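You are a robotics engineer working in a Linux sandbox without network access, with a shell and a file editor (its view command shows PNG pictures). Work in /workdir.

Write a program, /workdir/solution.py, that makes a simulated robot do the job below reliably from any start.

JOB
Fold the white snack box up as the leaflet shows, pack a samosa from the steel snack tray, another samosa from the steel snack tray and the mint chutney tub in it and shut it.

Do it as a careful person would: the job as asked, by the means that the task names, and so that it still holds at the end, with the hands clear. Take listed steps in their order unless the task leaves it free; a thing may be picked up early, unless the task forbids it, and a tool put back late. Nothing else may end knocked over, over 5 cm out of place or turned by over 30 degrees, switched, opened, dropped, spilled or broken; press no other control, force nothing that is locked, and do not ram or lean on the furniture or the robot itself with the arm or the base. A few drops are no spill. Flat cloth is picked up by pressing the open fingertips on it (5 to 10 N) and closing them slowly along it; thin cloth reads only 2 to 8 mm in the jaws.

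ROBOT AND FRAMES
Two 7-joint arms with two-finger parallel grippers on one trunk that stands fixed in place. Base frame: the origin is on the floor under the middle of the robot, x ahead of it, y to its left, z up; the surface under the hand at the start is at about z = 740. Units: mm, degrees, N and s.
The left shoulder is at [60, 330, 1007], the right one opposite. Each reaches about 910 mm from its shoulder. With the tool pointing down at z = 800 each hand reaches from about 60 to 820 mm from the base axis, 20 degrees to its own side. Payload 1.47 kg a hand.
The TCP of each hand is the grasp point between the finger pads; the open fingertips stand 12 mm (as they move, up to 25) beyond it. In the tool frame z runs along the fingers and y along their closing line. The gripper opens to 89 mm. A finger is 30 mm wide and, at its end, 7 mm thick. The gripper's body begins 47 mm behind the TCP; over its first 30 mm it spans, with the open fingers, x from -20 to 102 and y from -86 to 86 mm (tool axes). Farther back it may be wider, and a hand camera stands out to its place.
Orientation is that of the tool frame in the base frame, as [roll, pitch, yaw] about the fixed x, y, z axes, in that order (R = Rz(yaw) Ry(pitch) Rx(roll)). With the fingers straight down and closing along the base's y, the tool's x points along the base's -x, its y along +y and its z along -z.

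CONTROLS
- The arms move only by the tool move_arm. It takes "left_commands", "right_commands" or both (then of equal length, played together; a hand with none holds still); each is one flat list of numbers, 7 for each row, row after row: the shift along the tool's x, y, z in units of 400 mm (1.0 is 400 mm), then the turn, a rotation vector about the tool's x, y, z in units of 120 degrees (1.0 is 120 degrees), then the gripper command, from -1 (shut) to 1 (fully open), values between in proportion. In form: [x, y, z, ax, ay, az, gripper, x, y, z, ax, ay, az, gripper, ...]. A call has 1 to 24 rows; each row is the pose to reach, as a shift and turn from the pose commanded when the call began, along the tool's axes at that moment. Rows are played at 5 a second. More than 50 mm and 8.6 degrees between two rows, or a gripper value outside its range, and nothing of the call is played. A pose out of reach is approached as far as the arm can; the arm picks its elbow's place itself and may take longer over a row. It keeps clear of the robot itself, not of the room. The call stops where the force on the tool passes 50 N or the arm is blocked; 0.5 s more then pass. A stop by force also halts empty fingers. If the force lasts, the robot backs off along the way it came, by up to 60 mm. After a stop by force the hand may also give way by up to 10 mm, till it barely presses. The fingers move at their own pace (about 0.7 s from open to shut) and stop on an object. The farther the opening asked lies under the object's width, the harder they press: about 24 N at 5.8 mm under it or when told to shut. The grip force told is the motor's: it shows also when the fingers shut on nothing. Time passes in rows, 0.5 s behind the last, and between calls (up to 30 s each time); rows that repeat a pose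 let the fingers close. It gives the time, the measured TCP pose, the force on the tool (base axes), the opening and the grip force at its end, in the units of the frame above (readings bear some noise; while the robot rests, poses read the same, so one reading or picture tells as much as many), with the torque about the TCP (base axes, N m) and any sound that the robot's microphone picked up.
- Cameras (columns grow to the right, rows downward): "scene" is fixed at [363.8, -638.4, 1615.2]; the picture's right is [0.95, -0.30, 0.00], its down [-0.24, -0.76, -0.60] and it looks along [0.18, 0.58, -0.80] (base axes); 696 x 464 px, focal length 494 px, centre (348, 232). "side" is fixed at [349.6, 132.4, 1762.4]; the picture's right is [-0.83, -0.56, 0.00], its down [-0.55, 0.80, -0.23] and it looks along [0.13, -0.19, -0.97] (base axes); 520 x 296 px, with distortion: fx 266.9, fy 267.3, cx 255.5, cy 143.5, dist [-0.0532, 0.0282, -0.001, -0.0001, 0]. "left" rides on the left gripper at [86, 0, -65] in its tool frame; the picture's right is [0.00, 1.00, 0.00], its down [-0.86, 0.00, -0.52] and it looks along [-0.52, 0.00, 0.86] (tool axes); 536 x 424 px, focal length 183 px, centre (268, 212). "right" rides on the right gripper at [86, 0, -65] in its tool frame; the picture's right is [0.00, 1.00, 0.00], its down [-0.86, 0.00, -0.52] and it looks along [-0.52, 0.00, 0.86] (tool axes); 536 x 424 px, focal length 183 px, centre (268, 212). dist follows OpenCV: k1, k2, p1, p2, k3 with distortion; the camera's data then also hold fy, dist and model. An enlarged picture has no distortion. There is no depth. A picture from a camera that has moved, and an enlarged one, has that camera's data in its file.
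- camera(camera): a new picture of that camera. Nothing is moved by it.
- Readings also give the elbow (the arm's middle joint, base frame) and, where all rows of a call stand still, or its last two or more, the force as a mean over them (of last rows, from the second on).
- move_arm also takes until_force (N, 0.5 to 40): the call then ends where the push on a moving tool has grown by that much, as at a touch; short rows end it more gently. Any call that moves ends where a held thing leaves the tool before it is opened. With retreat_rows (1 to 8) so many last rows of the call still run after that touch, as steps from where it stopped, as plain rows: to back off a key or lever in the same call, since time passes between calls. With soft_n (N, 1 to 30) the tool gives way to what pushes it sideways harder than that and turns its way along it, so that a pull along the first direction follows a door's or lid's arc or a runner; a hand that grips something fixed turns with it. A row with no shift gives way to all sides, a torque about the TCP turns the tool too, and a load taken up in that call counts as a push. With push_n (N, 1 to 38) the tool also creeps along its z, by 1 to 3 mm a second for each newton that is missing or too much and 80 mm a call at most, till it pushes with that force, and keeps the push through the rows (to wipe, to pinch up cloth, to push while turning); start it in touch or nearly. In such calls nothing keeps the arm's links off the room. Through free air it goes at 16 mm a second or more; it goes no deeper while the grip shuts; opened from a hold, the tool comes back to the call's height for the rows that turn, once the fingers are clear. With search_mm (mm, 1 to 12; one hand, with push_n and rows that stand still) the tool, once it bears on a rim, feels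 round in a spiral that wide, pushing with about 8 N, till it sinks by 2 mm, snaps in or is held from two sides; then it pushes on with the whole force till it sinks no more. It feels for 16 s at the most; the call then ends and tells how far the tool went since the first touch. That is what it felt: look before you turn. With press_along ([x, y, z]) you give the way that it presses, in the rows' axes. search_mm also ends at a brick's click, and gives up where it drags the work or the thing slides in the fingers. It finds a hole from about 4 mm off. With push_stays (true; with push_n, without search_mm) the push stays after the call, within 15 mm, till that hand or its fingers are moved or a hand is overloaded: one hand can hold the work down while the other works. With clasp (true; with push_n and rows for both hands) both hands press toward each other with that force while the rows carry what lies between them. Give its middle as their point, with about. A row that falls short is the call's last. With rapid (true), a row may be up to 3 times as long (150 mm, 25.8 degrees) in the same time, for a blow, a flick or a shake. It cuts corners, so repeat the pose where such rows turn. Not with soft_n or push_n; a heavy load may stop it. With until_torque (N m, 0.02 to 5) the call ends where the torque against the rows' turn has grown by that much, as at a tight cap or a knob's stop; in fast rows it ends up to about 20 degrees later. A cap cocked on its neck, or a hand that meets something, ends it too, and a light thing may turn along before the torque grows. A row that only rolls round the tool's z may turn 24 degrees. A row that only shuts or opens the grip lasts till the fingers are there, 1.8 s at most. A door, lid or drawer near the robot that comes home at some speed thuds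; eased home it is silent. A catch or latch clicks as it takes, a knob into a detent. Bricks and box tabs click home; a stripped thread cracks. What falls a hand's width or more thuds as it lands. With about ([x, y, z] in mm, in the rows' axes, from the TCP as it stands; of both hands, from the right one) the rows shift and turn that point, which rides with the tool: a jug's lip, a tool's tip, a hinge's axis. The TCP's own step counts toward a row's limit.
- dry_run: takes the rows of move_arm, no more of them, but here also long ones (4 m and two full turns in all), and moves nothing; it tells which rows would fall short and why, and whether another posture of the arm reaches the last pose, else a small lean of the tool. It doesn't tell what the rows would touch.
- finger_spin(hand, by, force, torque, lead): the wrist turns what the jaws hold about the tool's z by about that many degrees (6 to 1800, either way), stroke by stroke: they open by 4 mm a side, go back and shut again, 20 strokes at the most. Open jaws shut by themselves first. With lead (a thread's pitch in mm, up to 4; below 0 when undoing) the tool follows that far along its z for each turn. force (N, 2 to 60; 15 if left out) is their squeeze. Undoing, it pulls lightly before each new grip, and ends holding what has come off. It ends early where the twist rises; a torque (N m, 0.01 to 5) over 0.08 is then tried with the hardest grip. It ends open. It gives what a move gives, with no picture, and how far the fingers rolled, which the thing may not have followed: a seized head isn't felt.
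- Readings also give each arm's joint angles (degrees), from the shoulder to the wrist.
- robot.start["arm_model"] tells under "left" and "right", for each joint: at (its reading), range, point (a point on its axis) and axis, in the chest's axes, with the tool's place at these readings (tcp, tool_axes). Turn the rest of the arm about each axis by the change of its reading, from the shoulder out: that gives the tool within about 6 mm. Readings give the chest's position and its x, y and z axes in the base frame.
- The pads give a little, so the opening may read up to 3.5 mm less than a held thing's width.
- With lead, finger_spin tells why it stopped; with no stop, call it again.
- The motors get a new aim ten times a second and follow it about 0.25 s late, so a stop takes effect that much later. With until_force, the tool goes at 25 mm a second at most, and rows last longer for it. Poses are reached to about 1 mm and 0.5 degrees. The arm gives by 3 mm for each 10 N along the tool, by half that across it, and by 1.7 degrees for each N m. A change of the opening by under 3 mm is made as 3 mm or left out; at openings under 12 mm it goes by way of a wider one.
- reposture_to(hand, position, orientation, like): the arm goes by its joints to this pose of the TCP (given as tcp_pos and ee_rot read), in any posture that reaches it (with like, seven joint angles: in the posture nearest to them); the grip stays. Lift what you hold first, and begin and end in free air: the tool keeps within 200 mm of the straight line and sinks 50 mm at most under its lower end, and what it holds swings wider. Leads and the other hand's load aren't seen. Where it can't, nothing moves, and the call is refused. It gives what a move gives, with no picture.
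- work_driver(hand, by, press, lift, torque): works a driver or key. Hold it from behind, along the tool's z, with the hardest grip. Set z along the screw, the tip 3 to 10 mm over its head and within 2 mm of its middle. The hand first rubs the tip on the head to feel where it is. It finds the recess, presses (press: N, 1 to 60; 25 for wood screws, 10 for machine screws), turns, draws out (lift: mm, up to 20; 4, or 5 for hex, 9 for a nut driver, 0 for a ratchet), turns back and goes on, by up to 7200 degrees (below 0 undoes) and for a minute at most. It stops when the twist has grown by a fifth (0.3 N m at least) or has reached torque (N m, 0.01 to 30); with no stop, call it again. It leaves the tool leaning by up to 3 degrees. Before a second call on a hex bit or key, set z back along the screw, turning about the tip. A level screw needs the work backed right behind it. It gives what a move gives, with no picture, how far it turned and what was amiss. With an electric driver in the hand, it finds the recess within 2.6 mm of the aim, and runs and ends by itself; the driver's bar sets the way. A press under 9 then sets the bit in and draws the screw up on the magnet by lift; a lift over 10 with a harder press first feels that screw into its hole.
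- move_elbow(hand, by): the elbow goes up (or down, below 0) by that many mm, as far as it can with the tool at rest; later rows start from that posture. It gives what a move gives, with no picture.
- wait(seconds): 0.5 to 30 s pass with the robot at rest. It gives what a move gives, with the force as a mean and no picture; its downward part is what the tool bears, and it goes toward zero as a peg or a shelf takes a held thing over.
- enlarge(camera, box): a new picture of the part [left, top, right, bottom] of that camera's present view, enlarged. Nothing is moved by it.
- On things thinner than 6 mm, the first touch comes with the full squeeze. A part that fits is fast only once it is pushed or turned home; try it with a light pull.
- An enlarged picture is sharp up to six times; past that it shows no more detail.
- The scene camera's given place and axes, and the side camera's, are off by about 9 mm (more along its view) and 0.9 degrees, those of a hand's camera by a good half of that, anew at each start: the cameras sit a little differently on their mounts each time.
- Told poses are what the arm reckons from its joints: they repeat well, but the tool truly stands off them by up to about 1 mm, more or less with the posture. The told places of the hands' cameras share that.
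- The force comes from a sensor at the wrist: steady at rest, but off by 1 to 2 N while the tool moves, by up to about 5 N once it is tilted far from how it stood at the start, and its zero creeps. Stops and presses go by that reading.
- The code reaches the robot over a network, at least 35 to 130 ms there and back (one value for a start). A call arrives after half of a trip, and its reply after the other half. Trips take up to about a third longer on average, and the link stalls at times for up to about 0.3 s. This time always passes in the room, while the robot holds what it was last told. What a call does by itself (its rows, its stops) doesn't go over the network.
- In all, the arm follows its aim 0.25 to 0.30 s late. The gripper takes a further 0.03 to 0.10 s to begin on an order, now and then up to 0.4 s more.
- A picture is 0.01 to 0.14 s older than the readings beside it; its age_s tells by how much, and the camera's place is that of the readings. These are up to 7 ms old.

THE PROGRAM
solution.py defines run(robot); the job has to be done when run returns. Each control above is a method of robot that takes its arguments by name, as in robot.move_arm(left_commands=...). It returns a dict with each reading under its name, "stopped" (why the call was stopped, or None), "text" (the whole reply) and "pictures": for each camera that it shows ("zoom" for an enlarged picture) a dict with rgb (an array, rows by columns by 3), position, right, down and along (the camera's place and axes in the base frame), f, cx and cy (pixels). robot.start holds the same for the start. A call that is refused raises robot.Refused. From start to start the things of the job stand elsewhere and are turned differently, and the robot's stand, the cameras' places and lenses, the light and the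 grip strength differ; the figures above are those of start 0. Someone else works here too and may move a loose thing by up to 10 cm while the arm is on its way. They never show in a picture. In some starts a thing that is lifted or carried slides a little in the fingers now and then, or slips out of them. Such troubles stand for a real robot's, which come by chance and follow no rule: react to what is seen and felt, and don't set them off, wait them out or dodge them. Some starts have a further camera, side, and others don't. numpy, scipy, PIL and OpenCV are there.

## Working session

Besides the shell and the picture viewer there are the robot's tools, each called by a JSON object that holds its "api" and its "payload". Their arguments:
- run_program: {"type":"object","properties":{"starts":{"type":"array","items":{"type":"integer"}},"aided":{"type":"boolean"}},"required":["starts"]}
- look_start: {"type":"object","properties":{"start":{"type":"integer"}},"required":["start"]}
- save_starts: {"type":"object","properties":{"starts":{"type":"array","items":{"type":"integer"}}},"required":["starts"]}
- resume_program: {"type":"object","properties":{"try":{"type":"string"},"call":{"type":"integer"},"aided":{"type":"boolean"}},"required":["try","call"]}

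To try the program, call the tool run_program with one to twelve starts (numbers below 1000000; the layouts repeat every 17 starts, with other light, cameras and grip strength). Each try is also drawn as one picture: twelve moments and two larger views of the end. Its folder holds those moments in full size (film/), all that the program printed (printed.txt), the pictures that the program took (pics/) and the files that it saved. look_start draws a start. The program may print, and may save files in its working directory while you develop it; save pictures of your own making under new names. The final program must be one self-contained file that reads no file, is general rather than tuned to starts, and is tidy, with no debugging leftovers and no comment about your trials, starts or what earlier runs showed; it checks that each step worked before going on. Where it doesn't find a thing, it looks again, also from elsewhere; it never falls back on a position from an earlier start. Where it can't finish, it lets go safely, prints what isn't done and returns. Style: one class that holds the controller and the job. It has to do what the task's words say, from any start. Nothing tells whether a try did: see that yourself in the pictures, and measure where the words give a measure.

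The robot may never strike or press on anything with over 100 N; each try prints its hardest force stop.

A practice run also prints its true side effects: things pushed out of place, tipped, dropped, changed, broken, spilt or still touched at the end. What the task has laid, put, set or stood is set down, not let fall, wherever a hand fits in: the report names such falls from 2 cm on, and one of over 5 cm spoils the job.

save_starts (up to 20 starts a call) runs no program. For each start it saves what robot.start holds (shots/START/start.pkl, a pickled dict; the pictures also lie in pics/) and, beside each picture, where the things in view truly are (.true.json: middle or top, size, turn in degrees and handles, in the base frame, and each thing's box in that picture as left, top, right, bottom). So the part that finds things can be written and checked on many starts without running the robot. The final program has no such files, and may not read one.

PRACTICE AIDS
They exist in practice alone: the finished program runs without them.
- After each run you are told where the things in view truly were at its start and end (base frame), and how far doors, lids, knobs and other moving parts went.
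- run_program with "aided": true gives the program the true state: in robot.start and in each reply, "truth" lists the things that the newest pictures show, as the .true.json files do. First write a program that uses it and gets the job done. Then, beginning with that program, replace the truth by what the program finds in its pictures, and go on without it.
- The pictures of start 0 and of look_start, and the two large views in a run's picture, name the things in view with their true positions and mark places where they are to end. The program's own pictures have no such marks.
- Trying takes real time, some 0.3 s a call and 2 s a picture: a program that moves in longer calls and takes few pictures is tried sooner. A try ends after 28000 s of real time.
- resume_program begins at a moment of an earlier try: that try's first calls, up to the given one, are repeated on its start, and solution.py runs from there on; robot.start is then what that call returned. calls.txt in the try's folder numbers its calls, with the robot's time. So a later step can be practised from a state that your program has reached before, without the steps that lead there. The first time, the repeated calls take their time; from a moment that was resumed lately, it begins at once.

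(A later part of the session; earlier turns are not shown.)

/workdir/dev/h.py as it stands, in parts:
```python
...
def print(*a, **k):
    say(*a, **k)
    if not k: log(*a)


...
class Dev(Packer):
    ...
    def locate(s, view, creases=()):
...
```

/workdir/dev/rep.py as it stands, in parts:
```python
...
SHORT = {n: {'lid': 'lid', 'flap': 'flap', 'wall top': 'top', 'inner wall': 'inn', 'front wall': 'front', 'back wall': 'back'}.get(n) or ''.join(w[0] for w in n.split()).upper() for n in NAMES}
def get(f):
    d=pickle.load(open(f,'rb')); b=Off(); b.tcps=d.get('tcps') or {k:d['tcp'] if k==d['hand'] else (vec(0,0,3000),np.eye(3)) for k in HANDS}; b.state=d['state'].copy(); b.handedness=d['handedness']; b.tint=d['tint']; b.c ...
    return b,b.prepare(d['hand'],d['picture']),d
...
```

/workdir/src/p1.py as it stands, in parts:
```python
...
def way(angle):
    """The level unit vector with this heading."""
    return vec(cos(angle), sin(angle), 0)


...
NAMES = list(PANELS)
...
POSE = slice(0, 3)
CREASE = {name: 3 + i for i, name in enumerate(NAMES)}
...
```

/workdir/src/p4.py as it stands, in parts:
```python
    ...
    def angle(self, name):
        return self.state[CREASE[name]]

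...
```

```bash
cd /workdir; cat src/p5.py src/p6.py
```

```text
    # ------------------------------------------------------------------ making room

    def laid(self, poses, points):
        """Where points of the box frame lie on the counter, for many poses (x, y, yaw) of the box."""
        x, y, c, s = points[:, 0] * self.handedness, points[:, 1], cos(poses[:, 2:]), sin(poses[:, 2:])
        return np.dstack([poses[:, :1] + c * x - s * y, poses[:, 1:2] + s * x + c * y])

    def room(self, field, poses, circles):
        if not len(circles):
            return np.full(len(poses), np.inf)
        return np.min(self.mapped(field, self.laid(poses, circles)) - circles[:, 2], axis=1)

    def margin(self, poses, stage):
        """By how many mm each pose of the box leaves a stage the room and the reach that it needs."""
        needs = NEEDS[stage]
        margins = [self.room(self.to_things, poses, needs.card), self.room(self.to_things, poses, needs.clear),
                   self.room(self.to_edge, poses, needs.card) + 35, self.room(self.to_edge, poses, needs.firm)]
        for role, hand in self.hands.items():
            wrists = getattr(needs, role)
            out = self.laid(poses, wrists) - self.shoulder[hand][:2]
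            camera = poses[:, 2:] + 90 + (wrists[:, 2] - 90) * self.handedness
            distance, twist = np.linalg.norm(out, axis=2), wrap(camera - heading(out.T).T)
            margins += [*(700 - distance).T, *(distance - 205).T, *(3 * (165 - abs(twist))).T]
        return np.min(margins, axis=0)

    def better_pose(self, stage):
        """A pose of the box that suits this stage and more of the next ones than its present pose does, or None."""
        here, ahead = self.state[POSE], list(NEEDS)[list(NEEDS).index(stage):]
        steps = np.arange(-168, 169, 8)
        moves = np.stack(np.meshgrid(steps, steps, np.arange(-48, 49, 4)), axis=-1).reshape(-1, 3)
        moves = moves[np.argsort(abs(moves).sum(axis=1))]
        if stage != next(iter(NEEDS)) and self.margin(here[None], stage)[0] >= 0:
            return None
        touching = min(self.room(self.to_things, here[None], NEEDS[stage].card)[0] - 3, 0)
        for part in (0.15, 0.3, 0.5, 0.75):
            moves = moves[self.room(self.to_things, here + moves * part, NEEDS[stage].card) >= touching]
        lasting = np.minimum.accumulate([self.margin(here + moves, name) for name in ahead])
        worth = 50 * (lasting >= 0) + 50 * (lasting >= 6) + np.clip(lasting, -40, 14)
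        best = np.argmax(worth.sum(axis=0) + 9 * worth[0] - np.hypot(moves[:, 0], moves[:, 1]) / 8 - abs(moves[:, 2]) / 2)
        gained = np.sum(lasting[:, best] >= 0) > np.sum(lasting[:, 0] >= 0) or lasting[0, 0] < min(lasting[0, best] - 4, 0)
        return here + moves[best] if gained else None

    def poses_along(self, start, goal, pose_of):
        """The hand poses that pose_of() gives while the box is thought to go from one pose to another."""
        known, poses = self.state[POSE].copy(), []
        for part in np.linspace(0, 1, 5):
            self.state[POSE] = start + (goal - start) * part
            poses.append(pose_of())
        self.state[POSE] = known
        return poses

    def drag(self, goal):
        """Draw the open blank along under the fingertips of both hands; it lags behind them."""
        here = self.state[POSE].copy()
        shift = (goal - here) * min(1, 130 / np.linalg.norm((goal - here) * (1, 1, 3)))
        paths = {self.hands[role]: self.poses_along(here - 0.15 * shift, here + 1.2 * shift, lambda: self.between((0, y, 2), 180, 0))
                 for role, y in (('front', -130), ('lid', 200))}
        for hand, path in paths.items():
            self.travel(hand, (path[0][0] + 3 * UP, *path[0][1:]))
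        self.play({hand: [(None, None, None)] * 6 for hand in HANDS}, push_n=9)
        self.play({hand: [(vec(*p[:2], self.aim[hand][0][2]), r, w) for p, r, w in path] for hand, path in paths.items()}, 10, push_n=9)
        self.state[POSE] += shift
        for hand in HANDS:
            self.rise(hand, 125)

    def pull(self, goal):
        """Slide the box along by its locked front wall."""
        hand = self.hands['front']
        self.travel(hand, self.between((0, -77.3, 36), 180, 36))
        self.move(hand, [(None, None, 0)] * 2)
        self.move(hand, self.poses_along(self.state[POSE].copy(), goal, lambda: self.between((0, -77.3, 33), 180, 0))[1:], 12)
        self.state[POSE] = goal
        self.move(hand, [(None, None, 36)] * 2)
        self.rise(hand, 125)

    def release(self):
        if self.holding:
            hand, self.holding = self.holding.hand, None
            self.rise(hand, 125)

    def park(self, hand):
        y, camera = (-200, -90) if hand == self.hands['front'] else (340, 90)
        self.hover(hand, self.place(0, y, 190), camera, 150)

    def get_ready(self, stage):
        """Bring the box to where a stage can be done, and pin it down with the hand that the stage leaves free."""
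        hold = NEEDS[stage].hold
        if self.holding and self.holding.hold == hold and self.margin(self.state[None, POSE], stage)[0] >= 0:
            return
        self.release()
        role, y, force, lean = hold or ('front', -70, 0, 0)
        hand, other = self.hands[role], self.hands['lid' if role == 'front' else 'front']
        for _ in range(5):
            self.park(other)
            self.inspect(hand, y + (-30 if role == 'front' else 30))
            goal = self.better_pose(stage)
            if goal is None:
                break
            if self.angle('front wall') > 80:
                self.pull(goal)
            else:
                self.drag(goal)
        else:
            raise Trouble('the box would not slide to where there is room')
        if self.margin(self.state[None, POSE], stage)[0] < -12:
            raise Trouble('there is no room for this on the counter')
        if hold:
            side = -90 if role == 'front' else 90
            self.travel(hand, self.blade((0, y, 62), side, side, lean, 46))
            if self.move(hand, [self.blade((0, y, 5), side, side, lean, 46)], 5, until_force=4):
                raise Trouble('something is in the way of the hand that holds the box')
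            self.tare(hand)
            self.holding = SimpleNamespace(hand=hand, hold=hold, at=self.in_box(self.aim[hand][0]))
            self.press(hand, force, rows=8, push_stays=True, soft_n=1.5)
            if self.felt(hand)[2] < force / 2:
                raise Trouble('the box is not held down')

    # ------------------------------------------------------------------ folding

    def beside(self, crease, away, camera):
        """Poses of a blade that works on a panel: by its distance beyond the crease, its height, lean and shift along y."""
        def at(beyond, z, lean=0, shift=0, push=away + 180):
            return self.blade(vec(crease[0], crease[1] + shift, z) + beyond * way(away), push, camera, lean)
        return at

    def pry(self, hand, at, away, length, top):
        """Press against a flat panel's cut edge and swing it up by friction. Gives how far out of place the edge was met."""
        inward = -self.direction(away)
        self.travel(hand, at(length + 5, 4, 12))
        for _ in range(6):
            self.tare(hand)
            self.move(hand, [at(length + 5, -4, 12)], 1, until_force=2.5)
            self.press(hand, 5, inward, rows=7)
            offset = self.measured(hand)[0] - at(length, 0, 12)[0]
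            error, ground = -offset @ inward, offset[2]
            arc = [at(error + (length - 2) * cos(a), ground + (length - a / 22.5) * sin(a), 12) for a in range(0, top + 1, 5)]
            caught = abs(error) < 6
            for part, step in ((arc[:4], 1.2), (arc[4:], 2)):
                if caught:
                    self.move(hand, part, step)
                    caught = -self.felt(hand) @ inward > 1
            height = self.measured(hand)[0][2] - at(0, 0, 12)[0][2]
            if caught:
                self.move(hand, [at(length * cos(top) + 10, height, 12), at(length + 5, height - 5, 12), at(length + 5, 10, 12)], 8)
                return error
            self.move(hand, [at(length + 5, height + 3, 12), at(length + 5, 4, 12)], 8)
        raise Trouble('a panel could not be pried off the counter')

    def fold(self, name):
        """Fold a side, a wing or the flap so that it rests at its angle."""
        crease, shift, length, top, (low, high) = FOLDS[name]
        hand, away, target = self.hands['lid'], PANELS[name][2], (low + high) / 2
        at = self.beside(crease, away, 90 if name == 'flap' else 180)
        view_at = 100 if 'side' in name else 262
        changing = [name] + [other for other in NAMES if PANELS[other][0] == name]
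        self.inspect(hand, view_at, *changing)
        bent = False
        for _ in range(6):
            rest = self.angle(name)
            if low <= rest <= high:
                return
            if rest > high:
                self.travel(hand, at(-28, length - 8, 0, shift, away))
                self.move(hand, [at((length - 4) * cos(target) - 1, length - 8, 0, shift, away)], 4)
                self.wait(1)
                self.move(hand, [at(-20, length - 8, 0, shift, away)], 8)
            else:
                if rest < 60:
                    error = self.pry(hand, at, away, length, 30) if rest < 12 else self.travel(hand, at(length + 5, 10, 12)) or 0
                    self.move(hand, [at(length + 2, 2, 12, shift / 3)], 8)
                    self.move(hand, [at(error + 0.5 + length * cos(a), length * sin(a) - 12, np.interp(a, (25, 60), (12, 4)), shift / 3)
                                     for a in range(15, 61, 5)], 3)
                else:
                    self.travel(hand, at(length * cos(rest) + 14, 0.64 * length, 4, shift))
                    top = min(top + (target - rest) / SPRING_BACK * bent, 174)
                reach = 0.67 * length
                path = [at(beyond * length, z * length, 0, shift) for beyond, z in ((0.25, 0.64), (0, 0.6), (-0.43, 0.52), (-0.6, 0.4))]
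                self.move(hand, path + [at(-reach, 1 - (1 + reach * sin(top)) / cos(top), 0, shift)], 7)
                self.wait(4.5)
                self.move(hand, path[:1:-1] + [at(-6, 0.62 * length, 0, shift), at(29, length + 10, 4, shift)], 15)
                bent = True
            self.state[CREASE[name]] = target
            self.inspect(hand, view_at, *changing)
        raise Trouble(f'the {name} would not stay at its angle')

    def turn_ear(self, side, end):
        """Turn an ear in, and squeeze it toward its side wall so that it stays there."""
        name, sx, sy = f'{side} {end} ear', 1 if side == 'near' else -1, 1 if end == 'back' else -1
        hand, gap = self.hands['lid' if end == 'back' else 'front'], 22.5

        def at(x, y, z, opening):
            return self.pad((sx * x, sy * y, z), 90 + 90 * sx, 90 * sy, opening)

        self.inspect(hand, 100 * sy, name)
        for attempt in range(4):
            rest = self.angle(name)
            if 86 <= rest <= 104:
                return
            if rest < 20:
                self.travel(hand, at(72, 124, 10, 60 + max(0, -rest - 25)), 100)
                self.move(hand, [at(38, 124, 10, 60), at(24, 120, 10, 60), at(12, 112, 10, 60)], 10)
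                self.move(hand, [at(30, 135, 14, 60), at(35, 160, 20, 50), at(105, 158, 32, 30), at(100, 132, 32, 30)], 25)
            else:
                self.travel(hand, at(103, 145, 32, 30), 100)
                gap = max(gap - (90 - rest) * 1.4 * (attempt > 0 and rest > 70), 12)
            path = [at(106 - 36 * sin(a), 92 + 36 * cos(a), 32, 24 + a / 5) for a in range(30, 91, 15)]
            self.move(hand, path + [at(68, 80, 32, 32), at(69, 62, 32, 28), at(97 - gap, 50, 32, gap)], 10)
            self.wait(4)
            self.move(hand, [at(68, 60, 32, 29), at(68, 80, 32, 29), at(68, 96, 40, 29), at(68, 100, 70, 29)], 15)
            self.state[CREASE[name]] = 90
            self.inspect(hand, 100 * sy, name)
        raise Trouble(f'the {name} would not stay turned in')

    @staticmethod
    def on_inner_wall(wall, hook, distance):
        """The y and z of a point on the inner wall's outer face, with the front wall raised and the rest hooked over."""
        def out(angle):
            return vec(-cos(angle), sin(angle))

        top = np.interp(hook, (0, 30, 90, 165), (0, 13, 14, 90))
        return vec(-79.6, 1) + 56.2 * out(wall) + 4.7 * out(wall + top) + distance * out(wall + hook) + out(wall + hook - 90)

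    def raise_front(self, hand):
        """Pry up the inner wall, and push on it till the front wall has risen with it."""
        at = self.beside((0, -137.5), -90, -90)
        error = self.pry(hand, at, -90, 56, 60)

        def blade(y, z):
            return at(error - 137.5 - y, z)

        self.move(hand, [blade(-198, 8)], 8)
        self.move(hand, [blade(*(self.on_inner_wall(0, hook, 53) - (0.5, 14))) for hook in range(25, 76, 10)], 3)
        angles = np.concatenate([np.linspace(a, b, 5)[1:] for a, b in (((0, 75), (5, 90)), ((5, 90), (40, 92)), ((40, 92), (78, 92)))])
        self.move(hand, [blade(*self.on_inner_wall(wall, hook, 39)) for wall, hook in angles], 5)
        self.wait(3)
        self.move(hand, [blade(-75, 80), blade(-110, 85), blade(-150, 75)], 10)
        self.state[[CREASE['front wall'], CREASE['wall top'], CREASE['inner wall']]] = 42, 2, 46

    def roll_front(self, hand):
        """Roll the inner wall over the ears with one finger while the other backs the front wall, and pinch both together."""
        def pose(wall, hook):
            total = wall + hook
            y, z = self.on_inner_wall(wall, hook, 32) - vec(6, 1.5) * np.interp(total, (185, 200), (1, 0))
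            lean = np.interp(total, (210, 260), (-20, 0))
            behind = -79.6 - 56.2 * cos(wall) - np.interp(total, (160, 195), (18, 1.5))
            return self.pad((0, y, z), 90, 180, 40 if total < 120 else max(0, (y - behind) / cos(lean)), lean)

        self.travel(hand, self.pad((0, -160, 74), 90, 180, 40, -20), 100)
        self.move(hand, [pose(44, 51)], 6)
        keys = [(44, 51), (60, 75), (75, 92), (85, 100), (90, 110), (90, 125), (90, 140), (90, 155), (90, 170)]
        self.tare(hand)
        for a, b in zip(keys, keys[1:]):
            self.move(hand, [pose(*angles) for angles in np.linspace(a, b, 5)[1:]], 4)
            if np.linalg.norm(self.felt(hand)) > 25:
                raise Trouble('the inner wall has caught on something')
        self.move(hand, [self.between((0, -77, 24), 180, 0)] * 3, 3)

    def lock_front(self, hand):
        """Push the wall's top down with the crook of the fingers, pinching it, till both tabs click into the floor."""
        def at(z, opening, nod=-42):
            return self.between((0, -77.3, z), 180, opening, nod)

        self.move(hand, [at(24, 12, 0)] * 3 + [at(30, 12)])
        self.move(hand, [at(12, 12)], 2, until_force=4)
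        heard = self.clicks
        for force, opening in ((8, 12), (16, 12), (24, 12), (30, 12), (30, 0), (34, 0), (28, 10), (33, 0), (28, 10), (36, 0)):
            self.press(hand, force, opening=opening, push_stays=True)
            if self.clicks >= heard + 2:
                break
        self.move(hand, [(self.aim[hand][0] + 10 * UP, None, 30)] * 3)
        self.rise(hand, 110)
        return self.clicks >= heard + 2

    def fold_front(self):
        hand, panels = self.hands['front'], ('front wall', 'wall top', 'inner wall')
        self.inspect(hand, -100)
        for _ in range(3):
            if self.angle('front wall') < 20:
                self.raise_front(hand)
                self.inspect(hand, -130, 'front wall', 'inner wall')
                continue
            self.roll_front(hand)
            locked = self.lock_front(hand)
            self.state[[CREASE[name] for name in panels]] = (90, 89, 91) if locked else (51, 25, 78)
            self.inspect(hand, -100, 'front wall')
            if locked and self.angle('front wall') > 84:
                return
        raise Trouble('the front wall would not lock')

    def swung(self, pose, pivot, start, toward, angle):
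        """A pose turned about a point of the box frame, in the sense from one of its directions toward another."""
        axes, centre = self.frame()[1], self.place(*pivot)
        rotation = turn(np.cross(axes @ start, axes @ toward), angle)
        return centre + rotation @ (pose[0] - centre), rotation @ pose[1], pose[2]

    def behind_lid(self, angle):
        """The blade's pose for pushing the lid from behind; from 90 degrees on the back wall stands and the lid swings alone."""
        def out(angle):
            return vec(0, cos(angle), sin(angle))

        if angle < 60:
            point = vec(0, 79.6, 1) + 208 * out(angle) - 24 * out(60)
        else:
            point = vec(0, 79.6, 1) + 56 * out(min(angle, 90)) + np.interp(angle, (90, 180), (127, 121)) * out(angle) + out(angle - 90)
        return self.blade(np.maximum(point, (0, -np.inf, 18)), -90, 90, np.interp(angle, (168, 180), (-30, -10)))

    def raise_back(self):
        """Lift the lid by a wing, so that the back wall's crease gives first, then push both upright."""
        hand = self.hands['lid']

        def at(angle, up=22, opening=0):
            pose = self.between((-92.5, 225, 1 + up), 90, opening, 35)
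            pose = self.swung(pose, (-92.5, 0, 1), UP, way(0), self.angle('far wing') - 90)
            return self.swung(pose, (0, 79.6, 1), way(90), UP, angle)

        self.inspect(hand, 262)
        if self.angle('back wall') < 10:
            self.travel(hand, at(0, 66, 36), 110)
            self.move(hand, [at(0, 22, 36)], 15)
            self.move(hand, [at(0)])
            if self.reading[f'{hand}_grip_width'] < 0.8:
                raise Trouble('the wing is not between the fingers')
            self.move(hand, [at(angle) for angle in range(5, 66, 5)], 10)
            self.wait(2)
            self.move(hand, [at(angle) for angle in (55, 45, 35, 28, 22)], 12)
            self.move(hand, [at(22, 22, 36)])
            self.move(hand, [at(22, 75, 36)], 20)
            self.state[CREASE['back wall']] = 22
        self.travel(hand, self.blade((0, 305, 18), -90, 90, -30), 190)
        self.move(hand, [self.behind_lid(angle) for angle in range(10, 91, 5)], 12)
        self.wait(3)
        self.move(hand, [self.behind_lid(angle) for angle in range(85, 9, -5)] + [self.blade((0, 305, 18), -90, 90, -30)], 20)
        self.state[CREASE['back wall']] = 32
        self.release()
        self.park(hand)
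        self.inspect(self.hands['front'], -100, 'back wall')
        if self.angle('back wall') < 15:
            raise Trouble('the back wall has not risen')

    def shut(self):
        """Swing the lid over while the other hand's fingers turn the flap in behind the front wall, and press it home."""
        hand, guide = self.hands['lid'], self.hands['front']
        self.travel(guide, self.blade((0, -71.5, 61.5), 90, -90, -18, 40))
        self.travel(hand, self.blade((0, 305, 18), -90, 90, -30), 190)
        self.tare(hand)
        self.move(hand, [self.behind_lid(angle) for angle in range(10, 131, 5)], 16)
        for angle in (140, 150, 160, 168):
            self.move(hand, [self.behind_lid(angle - 5), self.behind_lid(angle)], 8)
            if np.linalg.norm(self.felt(hand)) > 8:
                self.move(hand, [self.behind_lid(a) for a in range(angle, 60, -5)], 16)
                raise Trouble('the lid has caught on something')
        self.move(guide, [self.blade((0, y, z), 90, -90, -18, 40) for y, z in ((-85, 70), (-170, 90))])
        self.move(hand, [self.behind_lid(angle) for angle in (172, 176, 180)], 8)
        for force in (5, 10, 18):
            self.press(hand, force, self.aim[hand][1][:, 2], push_stays=True)
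        self.wait(5)
        self.move(hand, [self.behind_lid(angle) for angle in range(175, 135, -5)], 10)
        self.state[[CREASE['back wall'], CREASE['lid']]] = 89, 91
        self.park(hand)
        self.wait(8)
        self.inspect(guide, -130, 'lid')
        if self.angle('back wall') + self.angle('lid') < 175:
            raise Trouble('the lid has sprung open')
```

```bash
cd /workdir; cat src/p7.py src/end.py dev/h.py dev/mk3.py dev/mk2.sh dev/ed.py dev/rep.py dev/x1.py dev/t4.py dev/off.py
```

```text
    # ------------------------------------------------------------------ packing

    def look_down(self, hand, spot):
        """A picture from over this spot of the counter."""
        out = unit((spot - self.shoulder[hand]) * (1, 1, 0))
        self.hover(hand, vec(*(spot - 50 * out)[:2], COUNTER + 190), height=190)
        return self.photograph(hand)

    def in_slot(self, snack, kind, slot):
        """Whether a snack lies in this place in the box, out of the way of the lid's wings and flap."""
        points = self.in_box(snack.points)
        return (snack.kind == kind and np.linalg.norm(self.in_box(snack.middle)[:2] - slot) < 22
                and abs(points[:, 0]).max() < 86 and points[:, 1].min() > -58 and points[:, 1].max() < 70)

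    def grasp(self, hand, snack, others):
        """The best pose for the open hand round a snack, with its width between the pads and the hand's nod."""
        choices = []
        for closing in snack.closings:
            across, camera = way(closing), closing - 90 * self.handedness
            extent = (snack.points - snack.middle) @ across
            width, middle = np.ptp(extent), snack.middle + across * (extent.max() + extent.min()) / 2
            opening = min(width + 15, 89)
            fingers = np.array([middle + across * side * (opening / 2 + back) + way(camera) * along
                                for side in (-1, 1) for back in (0, 8) for along in (-15, 0, 15)])
            to_walls = abs(np.max(abs(self.in_box(fingers)[:, :2]) - (96, 78), axis=1)) - 3
            to_others = [np.linalg.norm(other.points[::5, None] - fingers, axis=2).min() for other in others]
            room = min(snack.to_rim(fingers).min() + 3, to_walls.min(), *to_others, 6)
            for nod in range(0, -36, -7):
                axes = self.tool_axes(camera, nod)
                position = middle + UP * (9 - 15 * sin(nod)) - axes[:, 2] * tip_length(width)
                twist = abs(self.twist(hand, position, axes)[0])
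                if 205 < np.hypot(*(position - 247 * axes[:, 2] - self.shoulder[hand])[:2]) < 698 and twist < 155:
                    turning = Rotation.from_matrix(self.aim[hand][1].T @ axes).magnitude()
                    choices.append((room + nod / 7 - twist / 90 - turning, (position, axes, opening), width, nod))
                    break
        if not choices:
            raise Trouble(f'the {snack.kind} is out of reach')
        return max(choices, key=lambda choice: choice[0])[1:]

    def reach_for(self, hand, kind, filled):
        """Find a loose snack of this kind and bring the open hand over it, looking again till it stays put."""
        def loose(view, near):
            snacks = self.snacks_in(view)
            fitting = [s for s in snacks if s.kind == kind and not any(self.in_slot(s, *slot) for slot in filled)]
            snack = min(fitting, key=lambda s: np.linalg.norm(s.middle - near), default=None)
            return snack, [other for other in snacks if other is not snack]

        box = self.place(0, 0, 0)
        for spot in [self.supply, (self.supply + box) / 2, box] + [self.supply + 150 * way(angle) for angle in (0, 180, 90, -90)]:
            snack, others = loose(self.look_down(hand, spot), self.shoulder[hand])
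            for _ in range(4):
                if snack is None:
                    break
                (position, axes, opening), _, _ = self.grasp(hand, snack, others)
                self.move(hand, self.route(hand, (position + 75 * UP, axes, opening), 125) + [(None, None, None)])
                snack, others = loose(self.photograph(hand), snack.middle)
                if snack is not None:
                    choice = self.grasp(hand, snack, others)
                    if np.linalg.norm(choice[0][0] - position) < 6 and np.trace(axes.T @ choice[0][1]) > 2.97:
                        return choice
        raise Trouble(f'no {kind} was found')

    def gripping(self, hand):
        return self.reading[f'{hand}_grip_force'] > 1

    def pick(self, hand, pose, width):
        """Go down round a snack and close in small steps, so that it is held without being dented."""
        self.move(hand, [(pose[0] + 35 * UP, *pose[1:])], 15)
        self.move(hand, [pose], 5, until_force=4)
        if self.aim[hand][0][2] - pose[0][2] < 5:
            for opening in np.arange(width + 2, width - 10, -0.7):
                self.move(hand, [(None, None, opening + 4)] * 2)
                self.move(hand, [(None, None, opening)] * 3)
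                if self.reading[f'{hand}_grip_force'] > 3:
                    self.carrying = hand
                    return True
        self.move(hand, [(None, None, pose[2])] * 2)
        return False

    def set_down(self, hand, lowest):
        """Lower what the hand holds till it touches, at most to this height of the TCP, and let go."""
        for _ in range(3):
            self.move(hand, [(vec(*self.aim[hand][0][:2], lowest), None, None)], 4, until_force=2)
            if self.aim[hand][0][2] < lowest + 16:
                break
        self.move(hand, [(None, None, self.aim[hand][2] + 12)] * 2)
        self.carrying = None

    def carry(self, hand, slot, width, nod):
        """Take the snack in the hand to its slot, round the open lid if that is in between."""
        def over(x, y, z):
            return *self.between((x, y, z), 180, width, max(nod, -21))[:2], self.aim[hand][2]

        x, y, _ = self.in_box(self.aim[hand][0])
        detour = [(215, max(y, 360))] * bool(y > 80 and x < 150) + [(215, 14)] * bool(y > 80)
        self.move(hand, [(self.aim[hand][0] + 30 * UP, None, None)], 8)
        for spot in detour + [slot]:
            if not self.gripping(hand) or self.move(hand, self.route(hand, over(*spot, 82), 100), 25):
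                return
        for _ in range(3):
            aimed = self.place(*slot, 0)
            if not self.locate(self.photograph(hand)):
                raise Trouble('the box was lost from sight')
            if self.move(hand, [over(*slot, 82)], 15) or np.linalg.norm(self.place(*slot, 0) - aimed) < 10:
                break
        if self.gripping(hand):
            self.set_down(hand, over(*slot, 3 - 15 * sin(max(nod, -21)))[0][2])

    def pack(self):
        """Put the snacks in their slots one by one; what has slipped or lies askew is found and taken again."""
        hand = self.hands['packing']
        for other in set(HANDS) - {hand}:
            self.park(other)
        for _ in range(12):
            view = self.look_down(hand, self.place(0, 0, 0))
            if not self.locate(view):
                raise Trouble('the box was lost from sight')
            snacks = self.snacks_in(view)
            filled = [slot for slot in SLOTS if any(self.in_slot(snack, *slot) for snack in snacks)]
            if len(filled) == len(SLOTS):
                return
            kind, slot = next(slot for slot in SLOTS if slot not in filled)
            pose, width, nod = self.reach_for(hand, kind, filled)
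            if self.pick(hand, pose, width):
                self.carry(hand, slot, width, nod)
                self.carrying = None
        raise Trouble('the snacks would not stay in their places')

    # ------------------------------------------------------------------ the job

    def withdraw(self):
        """Set down what is carried, and take both hands up and off the box."""
        if self.carrying:
            self.sync(self.carrying)
            self.set_down(self.carrying, COUNTER + 24)
        for hand in sorted(HANDS, key=lambda hand: bool(self.holding) and hand == self.holding.hand):
            self.sync(hand)
            self.move(hand, [(self.aim[hand][0] + 3 * UP, None, max(self.aim[hand][2], 30))] * 2)
            self.rise(hand, 190)
        self.holding = None

    def do(self, stage):
        """Do a stage; after a mishap, look afresh and go on from what is seen."""
        work = {
            'sides': lambda: [self.fold(f'{side} side') for side in ('near', 'far')],
            'back ears': lambda: [self.turn_ear(side, 'back') for side in ('far', 'near')],
            'front ears': lambda: [self.turn_ear(side, 'front') for side in ('far', 'near')],
            'front wall': self.fold_front, 'back wall': self.raise_back, 'packing': self.pack, 'lid': self.shut,
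        }.get(stage, lambda: self.fold(stage))
        for tries_left in (2, 1, 0):
            try:
                self.get_ready(stage)
                work()
                return
            except Trouble as trouble:
                if not tries_left:
                    raise
                print(f'{stage}: {trouble}; trying again')
                self.withdraw()

    def run(self):
        left = list(NEEDS)
        try:
            self.survey()
            while left:
                self.do(left[0])
                left.pop(0)
            print('The box is folded, packed and shut.')
        except (Trouble, self.robot.Refused) as trouble:
            print(f'Stopped: {trouble}. Not done: {", ".join(left)}.')
        try:
            self.withdraw()
        except (Trouble, self.robot.Refused) as trouble:
            print(f'The hands could not be taken clear: {trouble}.')


def run(robot):
    Packer(robot).run()


# ---------------------------------------------------------------- development harness
import pickle, sys, base64, zlib, traceback
np.set_printoptions(precision=1, suppress=True, linewidth=200)
CHEAT = False
STOP = None
CHECKPOINT = None
VERBOSE = ()
SHORT = {n: {'lid': 'lid', 'flap': 'flap', 'wall top': 'top', 'inner wall': 'inn', 'front wall': 'front', 'back wall': 'back'}.get(n) or ''.join(w[0] for w in n.split()).upper() for n in NAMES}

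LOG = open('log.txt', 'w')
say = print
def log(*a): say(*a, file=LOG, flush=True)
def print(*a, **k):
    say(*a, **k)
    if not k: log(*a)


class Spy:
    def __init__(s, robot):
        s.r, s.start, s.Refused, s.n, s.truth, s.things, s.pics = robot, robot.start, robot.Refused, 0, {}, [], 0
        s.take(robot.start); s.log = open('trace.txt', 'w'); s.owner = None

    def take(s, r):
        if r.get('truth'):
            s.things = r['truth']
        for t in r.get('truth') or []:
            s.truth[t['name'].replace('white snack box ', '')] = t

    def __getattr__(s, name):
        def call(**k):
            s.n += 1
            r = getattr(s.r, name)(**k); s.take(r)
            chain = '>'.join(f.name for f in traceback.extract_stack()[:-1] if f.name in dir(Packer) and f.name not in ('run', 'do', 'play', 'move'))
            b = s.owner
            line = f'{s.n} {r.get("time", 0):.0f}s {chain} {name}'
            if 'left_tcp_pos' in r and name != 'camera' and b is not None:
                for h in HANDS:
                    if h + '_commands' in k or k.get('hand') == h or name == 'wait' or np.linalg.norm(r[h + '_force']) > 6:
                        R = Rotation.from_euler('xyz', r[h + '_ee_rot'], degrees=True).as_matrix()
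                        line += f' | {h[0]} {b.in_box(np.array(r[h + "_tcp_pos"]) + R[:, 2] * tip_length(r[h + "_grip_width"]))} F{np.array(r[h + "_force"]) @ b.frame()[1]} w{r[h + "_grip_width"]:.1f}/{r[h + "_grip_force"]:.0f} j{np.array(r[h + "_joint angles"])[[2, 6]].round()}'
                line += ' ' + b.told()
            line += ''.join(' !! ' + l for l in r['text'].splitlines() if l.startswith('heard') or 'short' in l) + (' STOP ' + r['stopped'] if r.get('stopped') else '')
            print(line, file=s.log, flush=True)
            return r
        return call


class Dev(Packer):
    def true_state(s):
        T = s.robot.truth
        if 'white snack box' not in T: return None
        st = s.state.copy(); b = T['white snack box']
        st[POSE] = *b['centre'][:2], st[2] + wrap(b['yaw'] - st[2])
        for n in NAMES[1:]:
            a, c = ('right', 'left') if s.handedness > 0 else ('left', 'right')
            k = n.replace('near', a).replace('far', c).replace('flap', 'lid flap').replace('wing', 'lid wing')
            if k in T: st[CREASE[n]] = T[k]['now']
        return st

    def told(s):
        t = s.true_state()
        return '' if t is None else '|| ' + ' '.join(f'{SHORT[n]}:{t[CREASE[n]]:.0f}' for n in NAMES[1:] if abs(t[CREASE[n]]) > .9) + ' @%.0f,%.0f,%.0f' % tuple(t[POSE])

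    def photograph(s, hand):
        reply = s.note(s.robot.camera(camera=hand))
        v = s.prepare(hand, reply['pictures'][hand])
        s.robot.pics += 1; v.number = s.robot.n
        pickle.dump(dict(hand=hand, picture=reply['pictures'][hand], tcp=s.measured(hand), tcps={h: s.measured(h) for h in HANDS}, state=s.state.copy(), truth=s.true_state(), things=s.robot.things,
                         handedness=s.handedness, carrying=s.carrying, tint=s.tint), open(f'v{s.robot.n:04d}.pkl', 'wb'))
        return v

    def locate(s, view, creases=()):
        ok = super().locate(view, creases); t = s.true_state()
        d = pickle.load(open(f'v{view.number:04d}.pkl', 'rb')); d['creases'] = creases; d['result'] = s.state.copy(); pickle.dump(d, open(f'v{view.number:04d}.pkl', 'wb'))
        if t is None:
            log(f'  #{view.number} {s.reading["time"]:.0f}s', ok, s.state[POSE], *[f'{SHORT[n]}:{s.angle(n):.0f}' for n in creases]); return ok
        e = s.state - t
        log(f'  #{view.number} {s.reading["time"]:.0f}s', '' if ok else 'FAILED', e[POSE], *[f'{SHORT[n]}:{t[CREASE[n]]:.0f}({e[CREASE[n]]:+.0f})' for n in NAMES[1:] if n in creases or abs(e[CREASE[n]]) > 4])
        if CHEAT:
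            if not ok or abs(e[POSE]).max() > 2.5: s.state[POSE] = t[POSE]
            s.state[3:] = t[3:]
            return True
        return ok

    def better_pose(s, stage):
        g = super().better_pose(stage)
        if g is not None: log('  move by', g - s.state[POSE], np.array([s.margin(g[None], n)[0] for n in NEEDS]).round())
        return g

    def do(s, stage):
        keep = {k: v for k, v in vars(s).items() if k not in ('robot',)}
        pickle.dump(keep, open(f'ck_{stage.replace(" ", "_")}.pkl', 'wb'))
        log(f'== {stage} call {s.robot.n} t {s.reading["time"]:.0f}', s.told())
        if stage == STOP: raise SystemExit
        super().do(stage)

    def run(s):
        super().run()
        print('END', s.reading['time'], s.told())


def run(robot):
    spy = Spy(robot)
    if CHECKPOINT:
        stage, n, blob = CHECKPOINT
        b = Dev.__new__(Dev); vars(b).update(pickle.loads(zlib.decompress(base64.b64decode(blob)))); b.robot = spy; spy.n = n
        b.survey = lambda: None
        do = b.do; order = list(NEEDS)
        b.do = lambda st: do(st) if order.index(st) >= order.index(stage) else None
    else:
        b = Dev(spy)
    spy.owner = b
    try:
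        b.run()
    except SystemExit:
        pass
"""python3 dev/mk3.py [cheat] [stop=STAGE] [from=TRY:STAGE] [extra=file]"""
import sys,glob,pickle,zlib,base64,re,ast,numpy as np
src=''.join(open(f).read() for f in sorted(glob.glob('/workdir/src/p[1-9].py')))+open('/workdir/dev/h.py').read()
for a in sys.argv[1:]:
    k,_,v=a.partition('=')
    if k=='cheat': src+='\nCHEAT=True\n'
    if k=='stop': src+=f'\nSTOP={v.replace("_"," ")!r}\n'
    if k=='extra': src+='\n'+open('/workdir/dev/'+v).read()
    if k=='from':
        t,st=v.split(':'); d=f'/workdir/runs/{t}'
        ck=pickle.load(open(f'{d}/ck_{st}.pkl','rb'))
        for key in list(ck):
            if key in('do','survey'): del ck[key]
        ck['reading']={k:v for k,v in ck['reading'].items() if k not in('pictures','truth')}
        for key in('to_edge','to_things'): ck[key]=ck[key].round(1).astype(np.float32)
        st=st.replace('_',' '); n=int(re.search(f'== {st} call (\\d+)',open(d+'/log.txt').read()).group(1))
        src+=f'\nCHECKPOINT=({st!r},{n},{base64.b64encode(zlib.compress(pickle.dumps(ck))).decode()!r})\n'
        print('resume',t,'call',n)
ast.parse(src); open('/workdir/solution.py','w').write(src)
cd /workdir; cat src/p[1-9].py "$@" > solution.py; python3 -c "import ast;ast.parse(open('solution.py').read())"
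def sub(f,a,b):
    f='/workdir/'+f; s=open(f).read(); assert s.count(a)==1,(f,a,s.count(a)); open(f,'w').write(s.replace(a,b))
def between(f,a,z,b):
    f='/workdir/'+f; s=open(f).read(); assert s.count(a)==1,(f,a,s.count(a)); i=s.index(a); j=s.index(z,i+len(a)) if z else len(s); open(f,'w').write(s[:i]+b+s[j:])
from off import *
import pickle,os
SHORT = {n: {'lid': 'lid', 'flap': 'flap', 'wall top': 'top', 'inner wall': 'inn', 'front wall': 'front', 'back wall': 'back'}.get(n) or ''.join(w[0] for w in n.split()).upper() for n in NAMES}
def get(f):
    d=pickle.load(open(f,'rb')); b=Off(); b.tcps=d.get('tcps') or {k:d['tcp'] if k==d['hand'] else (vec(0,0,3000),np.eye(3)) for k in HANDS}; b.state=d['state'].copy(); b.handedness=d['handedness']; b.tint=d['tint']; b.carrying=d.get('carrying')
    return b,b.prepare(d['hand'],d['picture']),d
def F(k):
    r,n=k.split(':'); return f'/workdir/runs/{r}/v{int(n):04d}.pkl'
if __name__=='__main__':
    ims=[]
    mode=sys.argv[1]
    for k in sys.argv[3:]:
        b,v,d=get(F(k))
        if mode=='true':
            b.state=d['truth']; sl=np.zeros(STATE_SIZE); sl[POSE]=1,1,.5; print(k,b.fit([v],sl)[0])
        elif mode=='loc': print(b.locate(v,d.get('creases',())),(b.state-d['truth'])[:3+len(NAMES)].round())
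        im=b.draw(v) if mode!='raw' else cv2.resize(v.rgb[...,::-1].astype(np.uint8),None,fx=2,fy=2,interpolation=cv2.INTER_CUBIC)
        cv2.putText(im,k,(5,20),0,.7,(0,255,255),2); ims.append(im)
    n=int(sys.argv[2])
    while len(ims)%n: ims.append(ims[0]*0)
    im=np.vstack([np.hstack(ims[i:i+n]) for i in range(0,len(ims),n)])
    if im.shape[1]>2200: im=cv2.resize(im,None,fx=2100/im.shape[1],fy=2100/im.shape[1],interpolation=cv2.INTER_AREA)
    cv2.imwrite('/workdir/v/a.png',im)
def do(s, stage):
    s.wait(.5); s.state = s.true_state()
    for h, w in zip(HANDS, (0, 46)): s.aim[h] = (*s.measured(h), w)
    hand='left'
    def at(z, opening, nod=-42):
        return s.between((0, -77.3, z), 180, opening, nod)
    s.move(hand, [at(24, 12, 0)] * 3 + [at(30, 12)])
    s.move(hand, [at(23, 12)], 3)
    for force, opening in SEQ:
        s.press(hand, force, opening=opening, push_stays=True, rows=ROWS)
        if s.clicks >= 2: break
    say(*[l.split('| r')[0].split('move_arm')[-1]+l.split('||')[-1].split('NS')[0]+l.split('@')[-1][11:50] for l in open('trace.txt').read().splitlines()], sep='\n')
    raise SystemExit
Dev.do = do
ROWS=6
SEQ=((8,12),(12,12),(12,0),(20,0),(28,0),(28,10),(33,0),(28,10))
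from off import *
import os,pickle
def get(d):
    b=Off(); V=[b.view(f) for f in sorted(glob.glob(d+'/pics/0*.png')) if '/000' not in f][:8]
    b.state=np.load(d+'/state.npy'); b.tint={}
    b.handedness=1 if cos(b.state[2])<0 else -1; b.hands=dict(zip(('front','lid'),HANDS[::b.handedness]),packing='left')
    b.map_counter(V); return b,V
D=[f'/workdir/runs/068_start{s}' for s in (17,18,19,20,21,22,23,25)]+['/workdir/runs/066_start7']
def px(p): return np.round(np.stack([(696-p[...,1]),(996-p[...,0])],-1)*1.5/4).astype(np.int32)
if __name__=='__main__':
  ims=[]
  for d in D:
    b,V=get(d); t=time.time()
    im=np.full((*b.to_edge.shape,3),220,np.uint8); im[b.to_things<0]=(0,0,200); im[b.to_edge<0]=(100,0,0)
    im=cv2.resize(im[::-1,::-1],None,fx=1.5,fy=1.5,interpolation=cv2.INTER_NEAREST)
    def dr(c):
        for n in NAMES: cv2.polylines(im,[px(b.laid(b.state[None,POSE],np.array(PANELS[n][3]))[0])],True,c)
    dr((0,0,0)); print(d[-7:],b.state[POSE],np.array([b.margin(b.state[None,POSE],s)[0] for s in NEEDS]).round())
    for st in NEEDS:
        g=b.better_pose(st)
        if g is not None:
            print('   ',st,g-b.state[POSE],np.array([b.margin(g[None],s)[0] for s in NEEDS]).round()); b.state[POSE]=g; dr((0,150,0) if st=='sides' else (200,0,200))
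    print('    %.1f s'%(time.time()-t),[''.join(s.kind[0] for s in b.snacks_in(v)) for v in V],[(s.middle[:2].round().tolist(),round(s.closings[0])) for s in b.snacks_in(V[0])])
    ims.append(im)
  cv2.imwrite('/workdir/v/a.png',np.vstack([np.hstack(ims[i:i+3]) for i in (0,3,6)]))
import sys,json,glob,time,cv2,numpy as np
np.set_printoptions(precision=2,suppress=True,linewidth=200)
src=open('/workdir/src/p1.py').read()+open('/workdir/src/p2.py').read()+''.join(open(f).read() for f in sorted(glob.glob('/workdir/src/p[3-9].py')))
exec(src)
def load(f):
    c=json.load(open(f[:-4]+'.json')); c['rgb']=cv2.imread(f)[...,::-1].copy(); return c
class Off(Packer):
    def __init__(s): s.state=np.zeros(STATE_SIZE); s.handedness=1; s.carrying=None; s.shoulder={'left':vec(60,330,1007),'right':vec(60,-330,1007)}
    def measured(s,h): return s.tcps[h]
    def view(s,f):
        c=load(f); h='left' if 'left' in f.split('/')[-1] else 'right'
        y=np.array(c['right']); x=-0.856*np.array(c['down'])-0.517*np.array(c['along']); R=np.column_stack([x,y,np.cross(x,y)])
        s.tcps={k:(np.array(c['position'])-R@[86,0,-65],R) if k==h else (vec(0,0,3000),R) for k in HANDS}
        return s.prepare(h,c)
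    def draw(s,v,k=2):
        im=cv2.resize(v.rgb[...,::-1].astype(np.uint8),None,fx=k,fy=k,interpolation=cv2.INTER_CUBIC)
        im[cv2.resize(v.clear,None,fx=k,fy=k)<.5]//=2
        e=s.edges_in(v,s.state); r=s.response(v,e,vec(-.75,0,.75)).max(axis=1)
        for p,d,q in zip(e.uv,e.dark,r):
            cv2.circle(im,tuple(int(x) for x in np.round(((p+.5)*k-.5)*8)),10,((255,0,0) if d else (0,160,0)) if q>.6 else (0,0,255),-1,cv2.LINE_AA,3)
        return im
```

```bash
cd /workdir; nproc; free -g | head -2; cat > dev/ev.py <<'E'
"""python3 ev.py PATTERN... : run locate on saved pictures"""
import os
os.environ['OMP_NUM_THREADS']=os.environ['OPENBLAS_NUM_THREADS']='1'
from rep import *
from multiprocessing import Pool
cv2.setNumThreads(1)
def one(f):
    b,v,d=get(f)
    if 'creases' not in d or d['truth'] is None: return None
    t=time.time(); cr=d['creases']; tr=d['truth']
    if any('side' in c for c in cr):
        for c in cr:
            if 'ear' in c and b.angle(cr[0])>60: b.state[CREASE[c]]=-25
    rng=np.random.default_rng(abs(hash(f[-20:]))%10000)
    if os.environ.get('MOVE'):
        a=rng.uniform(0,360); b.state[POSE]+=(*(way(a)*rng.uniform(20,100))[:2],rng.uniform(-25,25))
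    ok=b.locate(v,cr); e=b.state-tr
    return dict(f=f.split('/')[-2]+':'+str(int(f[-8:-4])),ok=ok,e=e,tr=tr,cr=cr,t=time.time()-t,share=getattr(b,'share',0),carry=bool(d.get('carrying')))
if __name__=='__main__':
    fs=sorted(f for p in sys.argv[1:] for f in glob.glob(f'/workdir/runs/{p}/v*.pkl'))
    with Pool(os.cpu_count()) as p: R=[r for r in p.map(one,fs,4) if r]
    pickle.dump(R,open('/tmp/ev.pkl','wb'))
    print(len(R),'failed',sum(not r['ok'] for r in R),'time',np.mean([r['t'] for r in R]),np.max([r['t'] for r in R]))
    E=np.array([r['e'][POSE] for r in R if r['ok']]); print('pose mean',E.mean(0),'sd',E.std(0),'max',abs(E).max(0))
    for n in NAMES[1:]:
        for lab,sel in (('flat',lambda a:abs(a)<10),('up',lambda a:abs(a)>=10)):
            x=np.array([r['e'][CREASE[n]] for r in R if r['ok'] and n in r['cr'] and sel(r['tr'][CREASE[n]])])
            if len(x): print(f'{n:16s}{lab:5s}{len(x):4d} med {np.median(x):5.1f} p90 {np.percentile(abs(x-np.median(x)),90):5.1f} min {x.min():5.1f} max {x.max():5.1f}')
    k=0
    for r in R:
        bad=[f'{SHORT[n]}:{r["tr"][CREASE[n]]:.0f}({r["e"][CREASE[n]]:+.0f})' for n in r['cr'][:1] if abs(r['e'][CREASE[n]])>4]
        if not r['ok'] or abs(r['e'][POSE]).max()>2.2 or bad:
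            k+=1
            if k<int(os.environ.get('N',50)): print(r['f'],'' if r['ok'] else 'FAILED',r['e'][POSE].round(1),*bad,r['cr'][:1],'%.2f'%r['share'],'carry'*r['carry'])
    print(k,'listed')
E
cd dev; time python3 ev.py '069_*' '070_*'
```

```text
2
               total        used        free      shared  buff/cache   available
Mem:               3           0           3           0           0           3
529 failed 89 time 0.6402296848693733 2.8559048175811768
pose mean [-0.22  1.17  0.05] sd [1.03 3.94 0.34] max [ 8.37 23.39  1.15]
front wall      up     30 med  -0.6 p90   2.7 min -18.9 max   0.8
inner wall      up     12 med   3.2 p90  23.7 min   2.1 max  45.4
back wall       up      9 med   3.5 p90  76.1 min  -3.7 max  80.4
lid             up      8 med  -3.4 p90   3.1 min  -7.8 max  -0.9
flap            flat   10 med  -1.7 p90   2.3 min  -3.9 max   1.3
flap            up     10 med  -1.9 p90  33.2 min  -2.6 max  32.5
near side       flat   11 med  -0.3 p90   0.7 min  -1.5 max   0.4
near side       up     11 med  23.3 p90   1.0 min  22.3 max  24.4
near wing       flat    8 med  -1.4 p90   0.8 min  -2.2 max  -0.5
near wing       up     21 med  12.8 p90  92.2 min -137.1 max  20.5
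near back ear   flat   11 med   1.3 p90   0.5 min   0.7 max   1.8
near back ear   up     33 med  -0.2 p90  29.2 min  -2.8 max  31.3
near front ear  flat   11 med   0.4 p90   0.6 min  -0.3 max   1.0
near front ear  up     37 med   0.0 p90  28.0 min -12.2 max  30.1
far side        flat   11 med   0.1 p90   0.6 min  -0.7 max   0.7
far side        up     11 med   0.5 p90   0.2 min   0.1 max   0.7
far wing        flat    8 med  -1.3 p90   0.8 min  -2.9 max  -0.9
far wing        up      8 med  16.1 p90   1.6 min  14.5 max  17.7
far back ear    flat   11 med   1.1 p90   0.3 min   0.8 max   1.6
far back ear    up     33 med  -0.0 p90   0.8 min  -2.1 max   1.2
far front ear   flat   11 med  -0.2 p90   0.6 min  -0.9 max   0.4
far front ear   up     37 med  -0.1 p90  26.5 min -30.0 max  26.2
069_start3:21  [ 0.  -2.8  0.2] () 0.00 
069_start3:32  [-0.  -2.9  0.2] () 0.00 
069_start3:50  [1.  0.5 0.1] NS:90(+22) ('near side',) 0.00 
069_start3:183 FAILED [-0.6 -0.   0.3] ('far wing',) 0.00 
069_start3:196 FAILED [-0.6  1.   0.4] ('far wing',) 0.00 
069_start3:198 FAILED [-0.5  0.7  0.2] ('near wing',) 0.00 
069_start3:211 FAILED [-3. -1. -1.] ('near wing',) 0.00 
069_start3:220 FAILED [-2.   3.1  0.6] () 0.00 
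069_start3:236  [  5.8 -23.4  -0.4] back:32(+4) ('back wall',) 0.00 
069_start3:254  [-8.4 -3.6  0.1] () 0.00 
069_start4:50  [-0.4  0.3 -0.3] NS:90(+24) ('near side',) 0.00 
069_start4:134  [-0.8  0.9  0.6] front:44(-10) ('front wall',) 0.00 
069_start4:185 FAILED [0.6 0.6 0. ] ('far wing',) 0.00 
069_start4:198 FAILED [-0.6  1.7  0.1] ('far wing',) 0.00 
069_start4:200 FAILED [ 0.5  1.1 -0.3] ('near wing',) 0.00 
069_start4:213  [-1.2 15.7 -0.7] NW:94(-137) ('near wing',) 0.00 
069_start4:222 FAILED [-0.8  2.9 -0.4] () 0.00 
069_start4:238  [ -0.5 -19.3   0.4] ('back wall',) 0.00 
069_start4:260  [3.5 2.9 0.1] () 0.00 
069_start8:50  [ 0.6 -0.2 -0.5] NS:90(+24) ('near side',) 0.00 
069_start8:181  [-0.1 14.2  0.1] flap:86(+31) ('flap',) 0.00 
069_start8:183  [-0.2 14.1  0.2] ('far wing',) 0.00 
069_start8:196  [-0.8 14.1 -0.1] FW:97(+15) ('far wing',) 0.00 
069_start8:198  [-0.7 13.9 -0.2] ('near wing',) 0.00 
069_start8:211  [-0.  12.  -0.3] NW:93(+20) ('near wing',) 0.00 
069_start8:220  [ 0.1 10.2  0.3] () 0.00 
069_start8:236 FAILED [-0.7  1.6 -0.7] ('back wall',) 0.00 
070_start0:59 FAILED [-0.9 -0.3  0.2] ('near side',) 0.00 
070_start0:72 FAILED [-3.  0. -1.] NS:91(-116) ('near side',) 0.00 
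070_start0:74 FAILED [0. 0. 0.] ('far side',) 0.00 
070_start0:111 FAILED [-1.6  0.3 -0.5] NS:91(-116) ('near side',) 0.00 
070_start0:113 FAILED [0. 0. 0.] ('far side',) 0.00 
070_start0:150 FAILED [-1.7  0.1 -0.7] NS:90(-115) ('near side',) 0.00 
070_start0:152 FAILED [0. 0. 0.] ('far side',) 0.00 
070_start10:21 FAILED [ 0.3  1.  -0.4] () 0.00 
070_start10:32 FAILED [16.  0.  7.] () 0.00 
070_start10:43 FAILED [6. 1. 3.] () 0.00 
070_start10:61  [1.3 1.4 0.3] NS:91(+22) ('near side',) 0.00 
070_start10:105 FAILED [ 0.5  0.  -0.2] ('far front ear',) 0.00 
070_start10:113 FAILED [0. 0. 0.] ('far front ear',) 0.00 
070_start10:115 FAILED [0. 0. 0.] ('near front ear',) 0.00 
070_start10:123 FAILED [0. 0. 0.] ('near front ear',) 0.00 
070_start10:125 FAILED [0. 0. 0.] () 0.00 
070_start10:140 FAILED [0. 1. 0.] ('front wall',) 0.00 
070_start10:164 FAILED [-1.  0.  0.] ('front wall',) 0.00 
070_start10:168 FAILED [1. 0. 0.] () 0.00 
070_start10:201  [-0.5  0.3  0.7] FW:97(+17) ('far wing',) 0.00 
070_start10:216  [-0.   0.2  0.1] NW:89(+19) ('near wing',) 0.00 
070_start10:222  [0.6 0.5 0.2] NW:102(+12) ('near wing',) 0.00 
194 listed
real	2m58.474s
user	5m48.525s
sys	0m3.643s
```

```bash
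cd /workdir/dev; python3 rep.py true 2 069_start3:183 069_start3:196 069_start3:211 069_start3:236
```

```text
069_start3:183 0.7871287128712872
069_start3:196 0.6958762886597938
069_start3:211 0.6432432432432432
069_start3:236 0.45569620253164556
```

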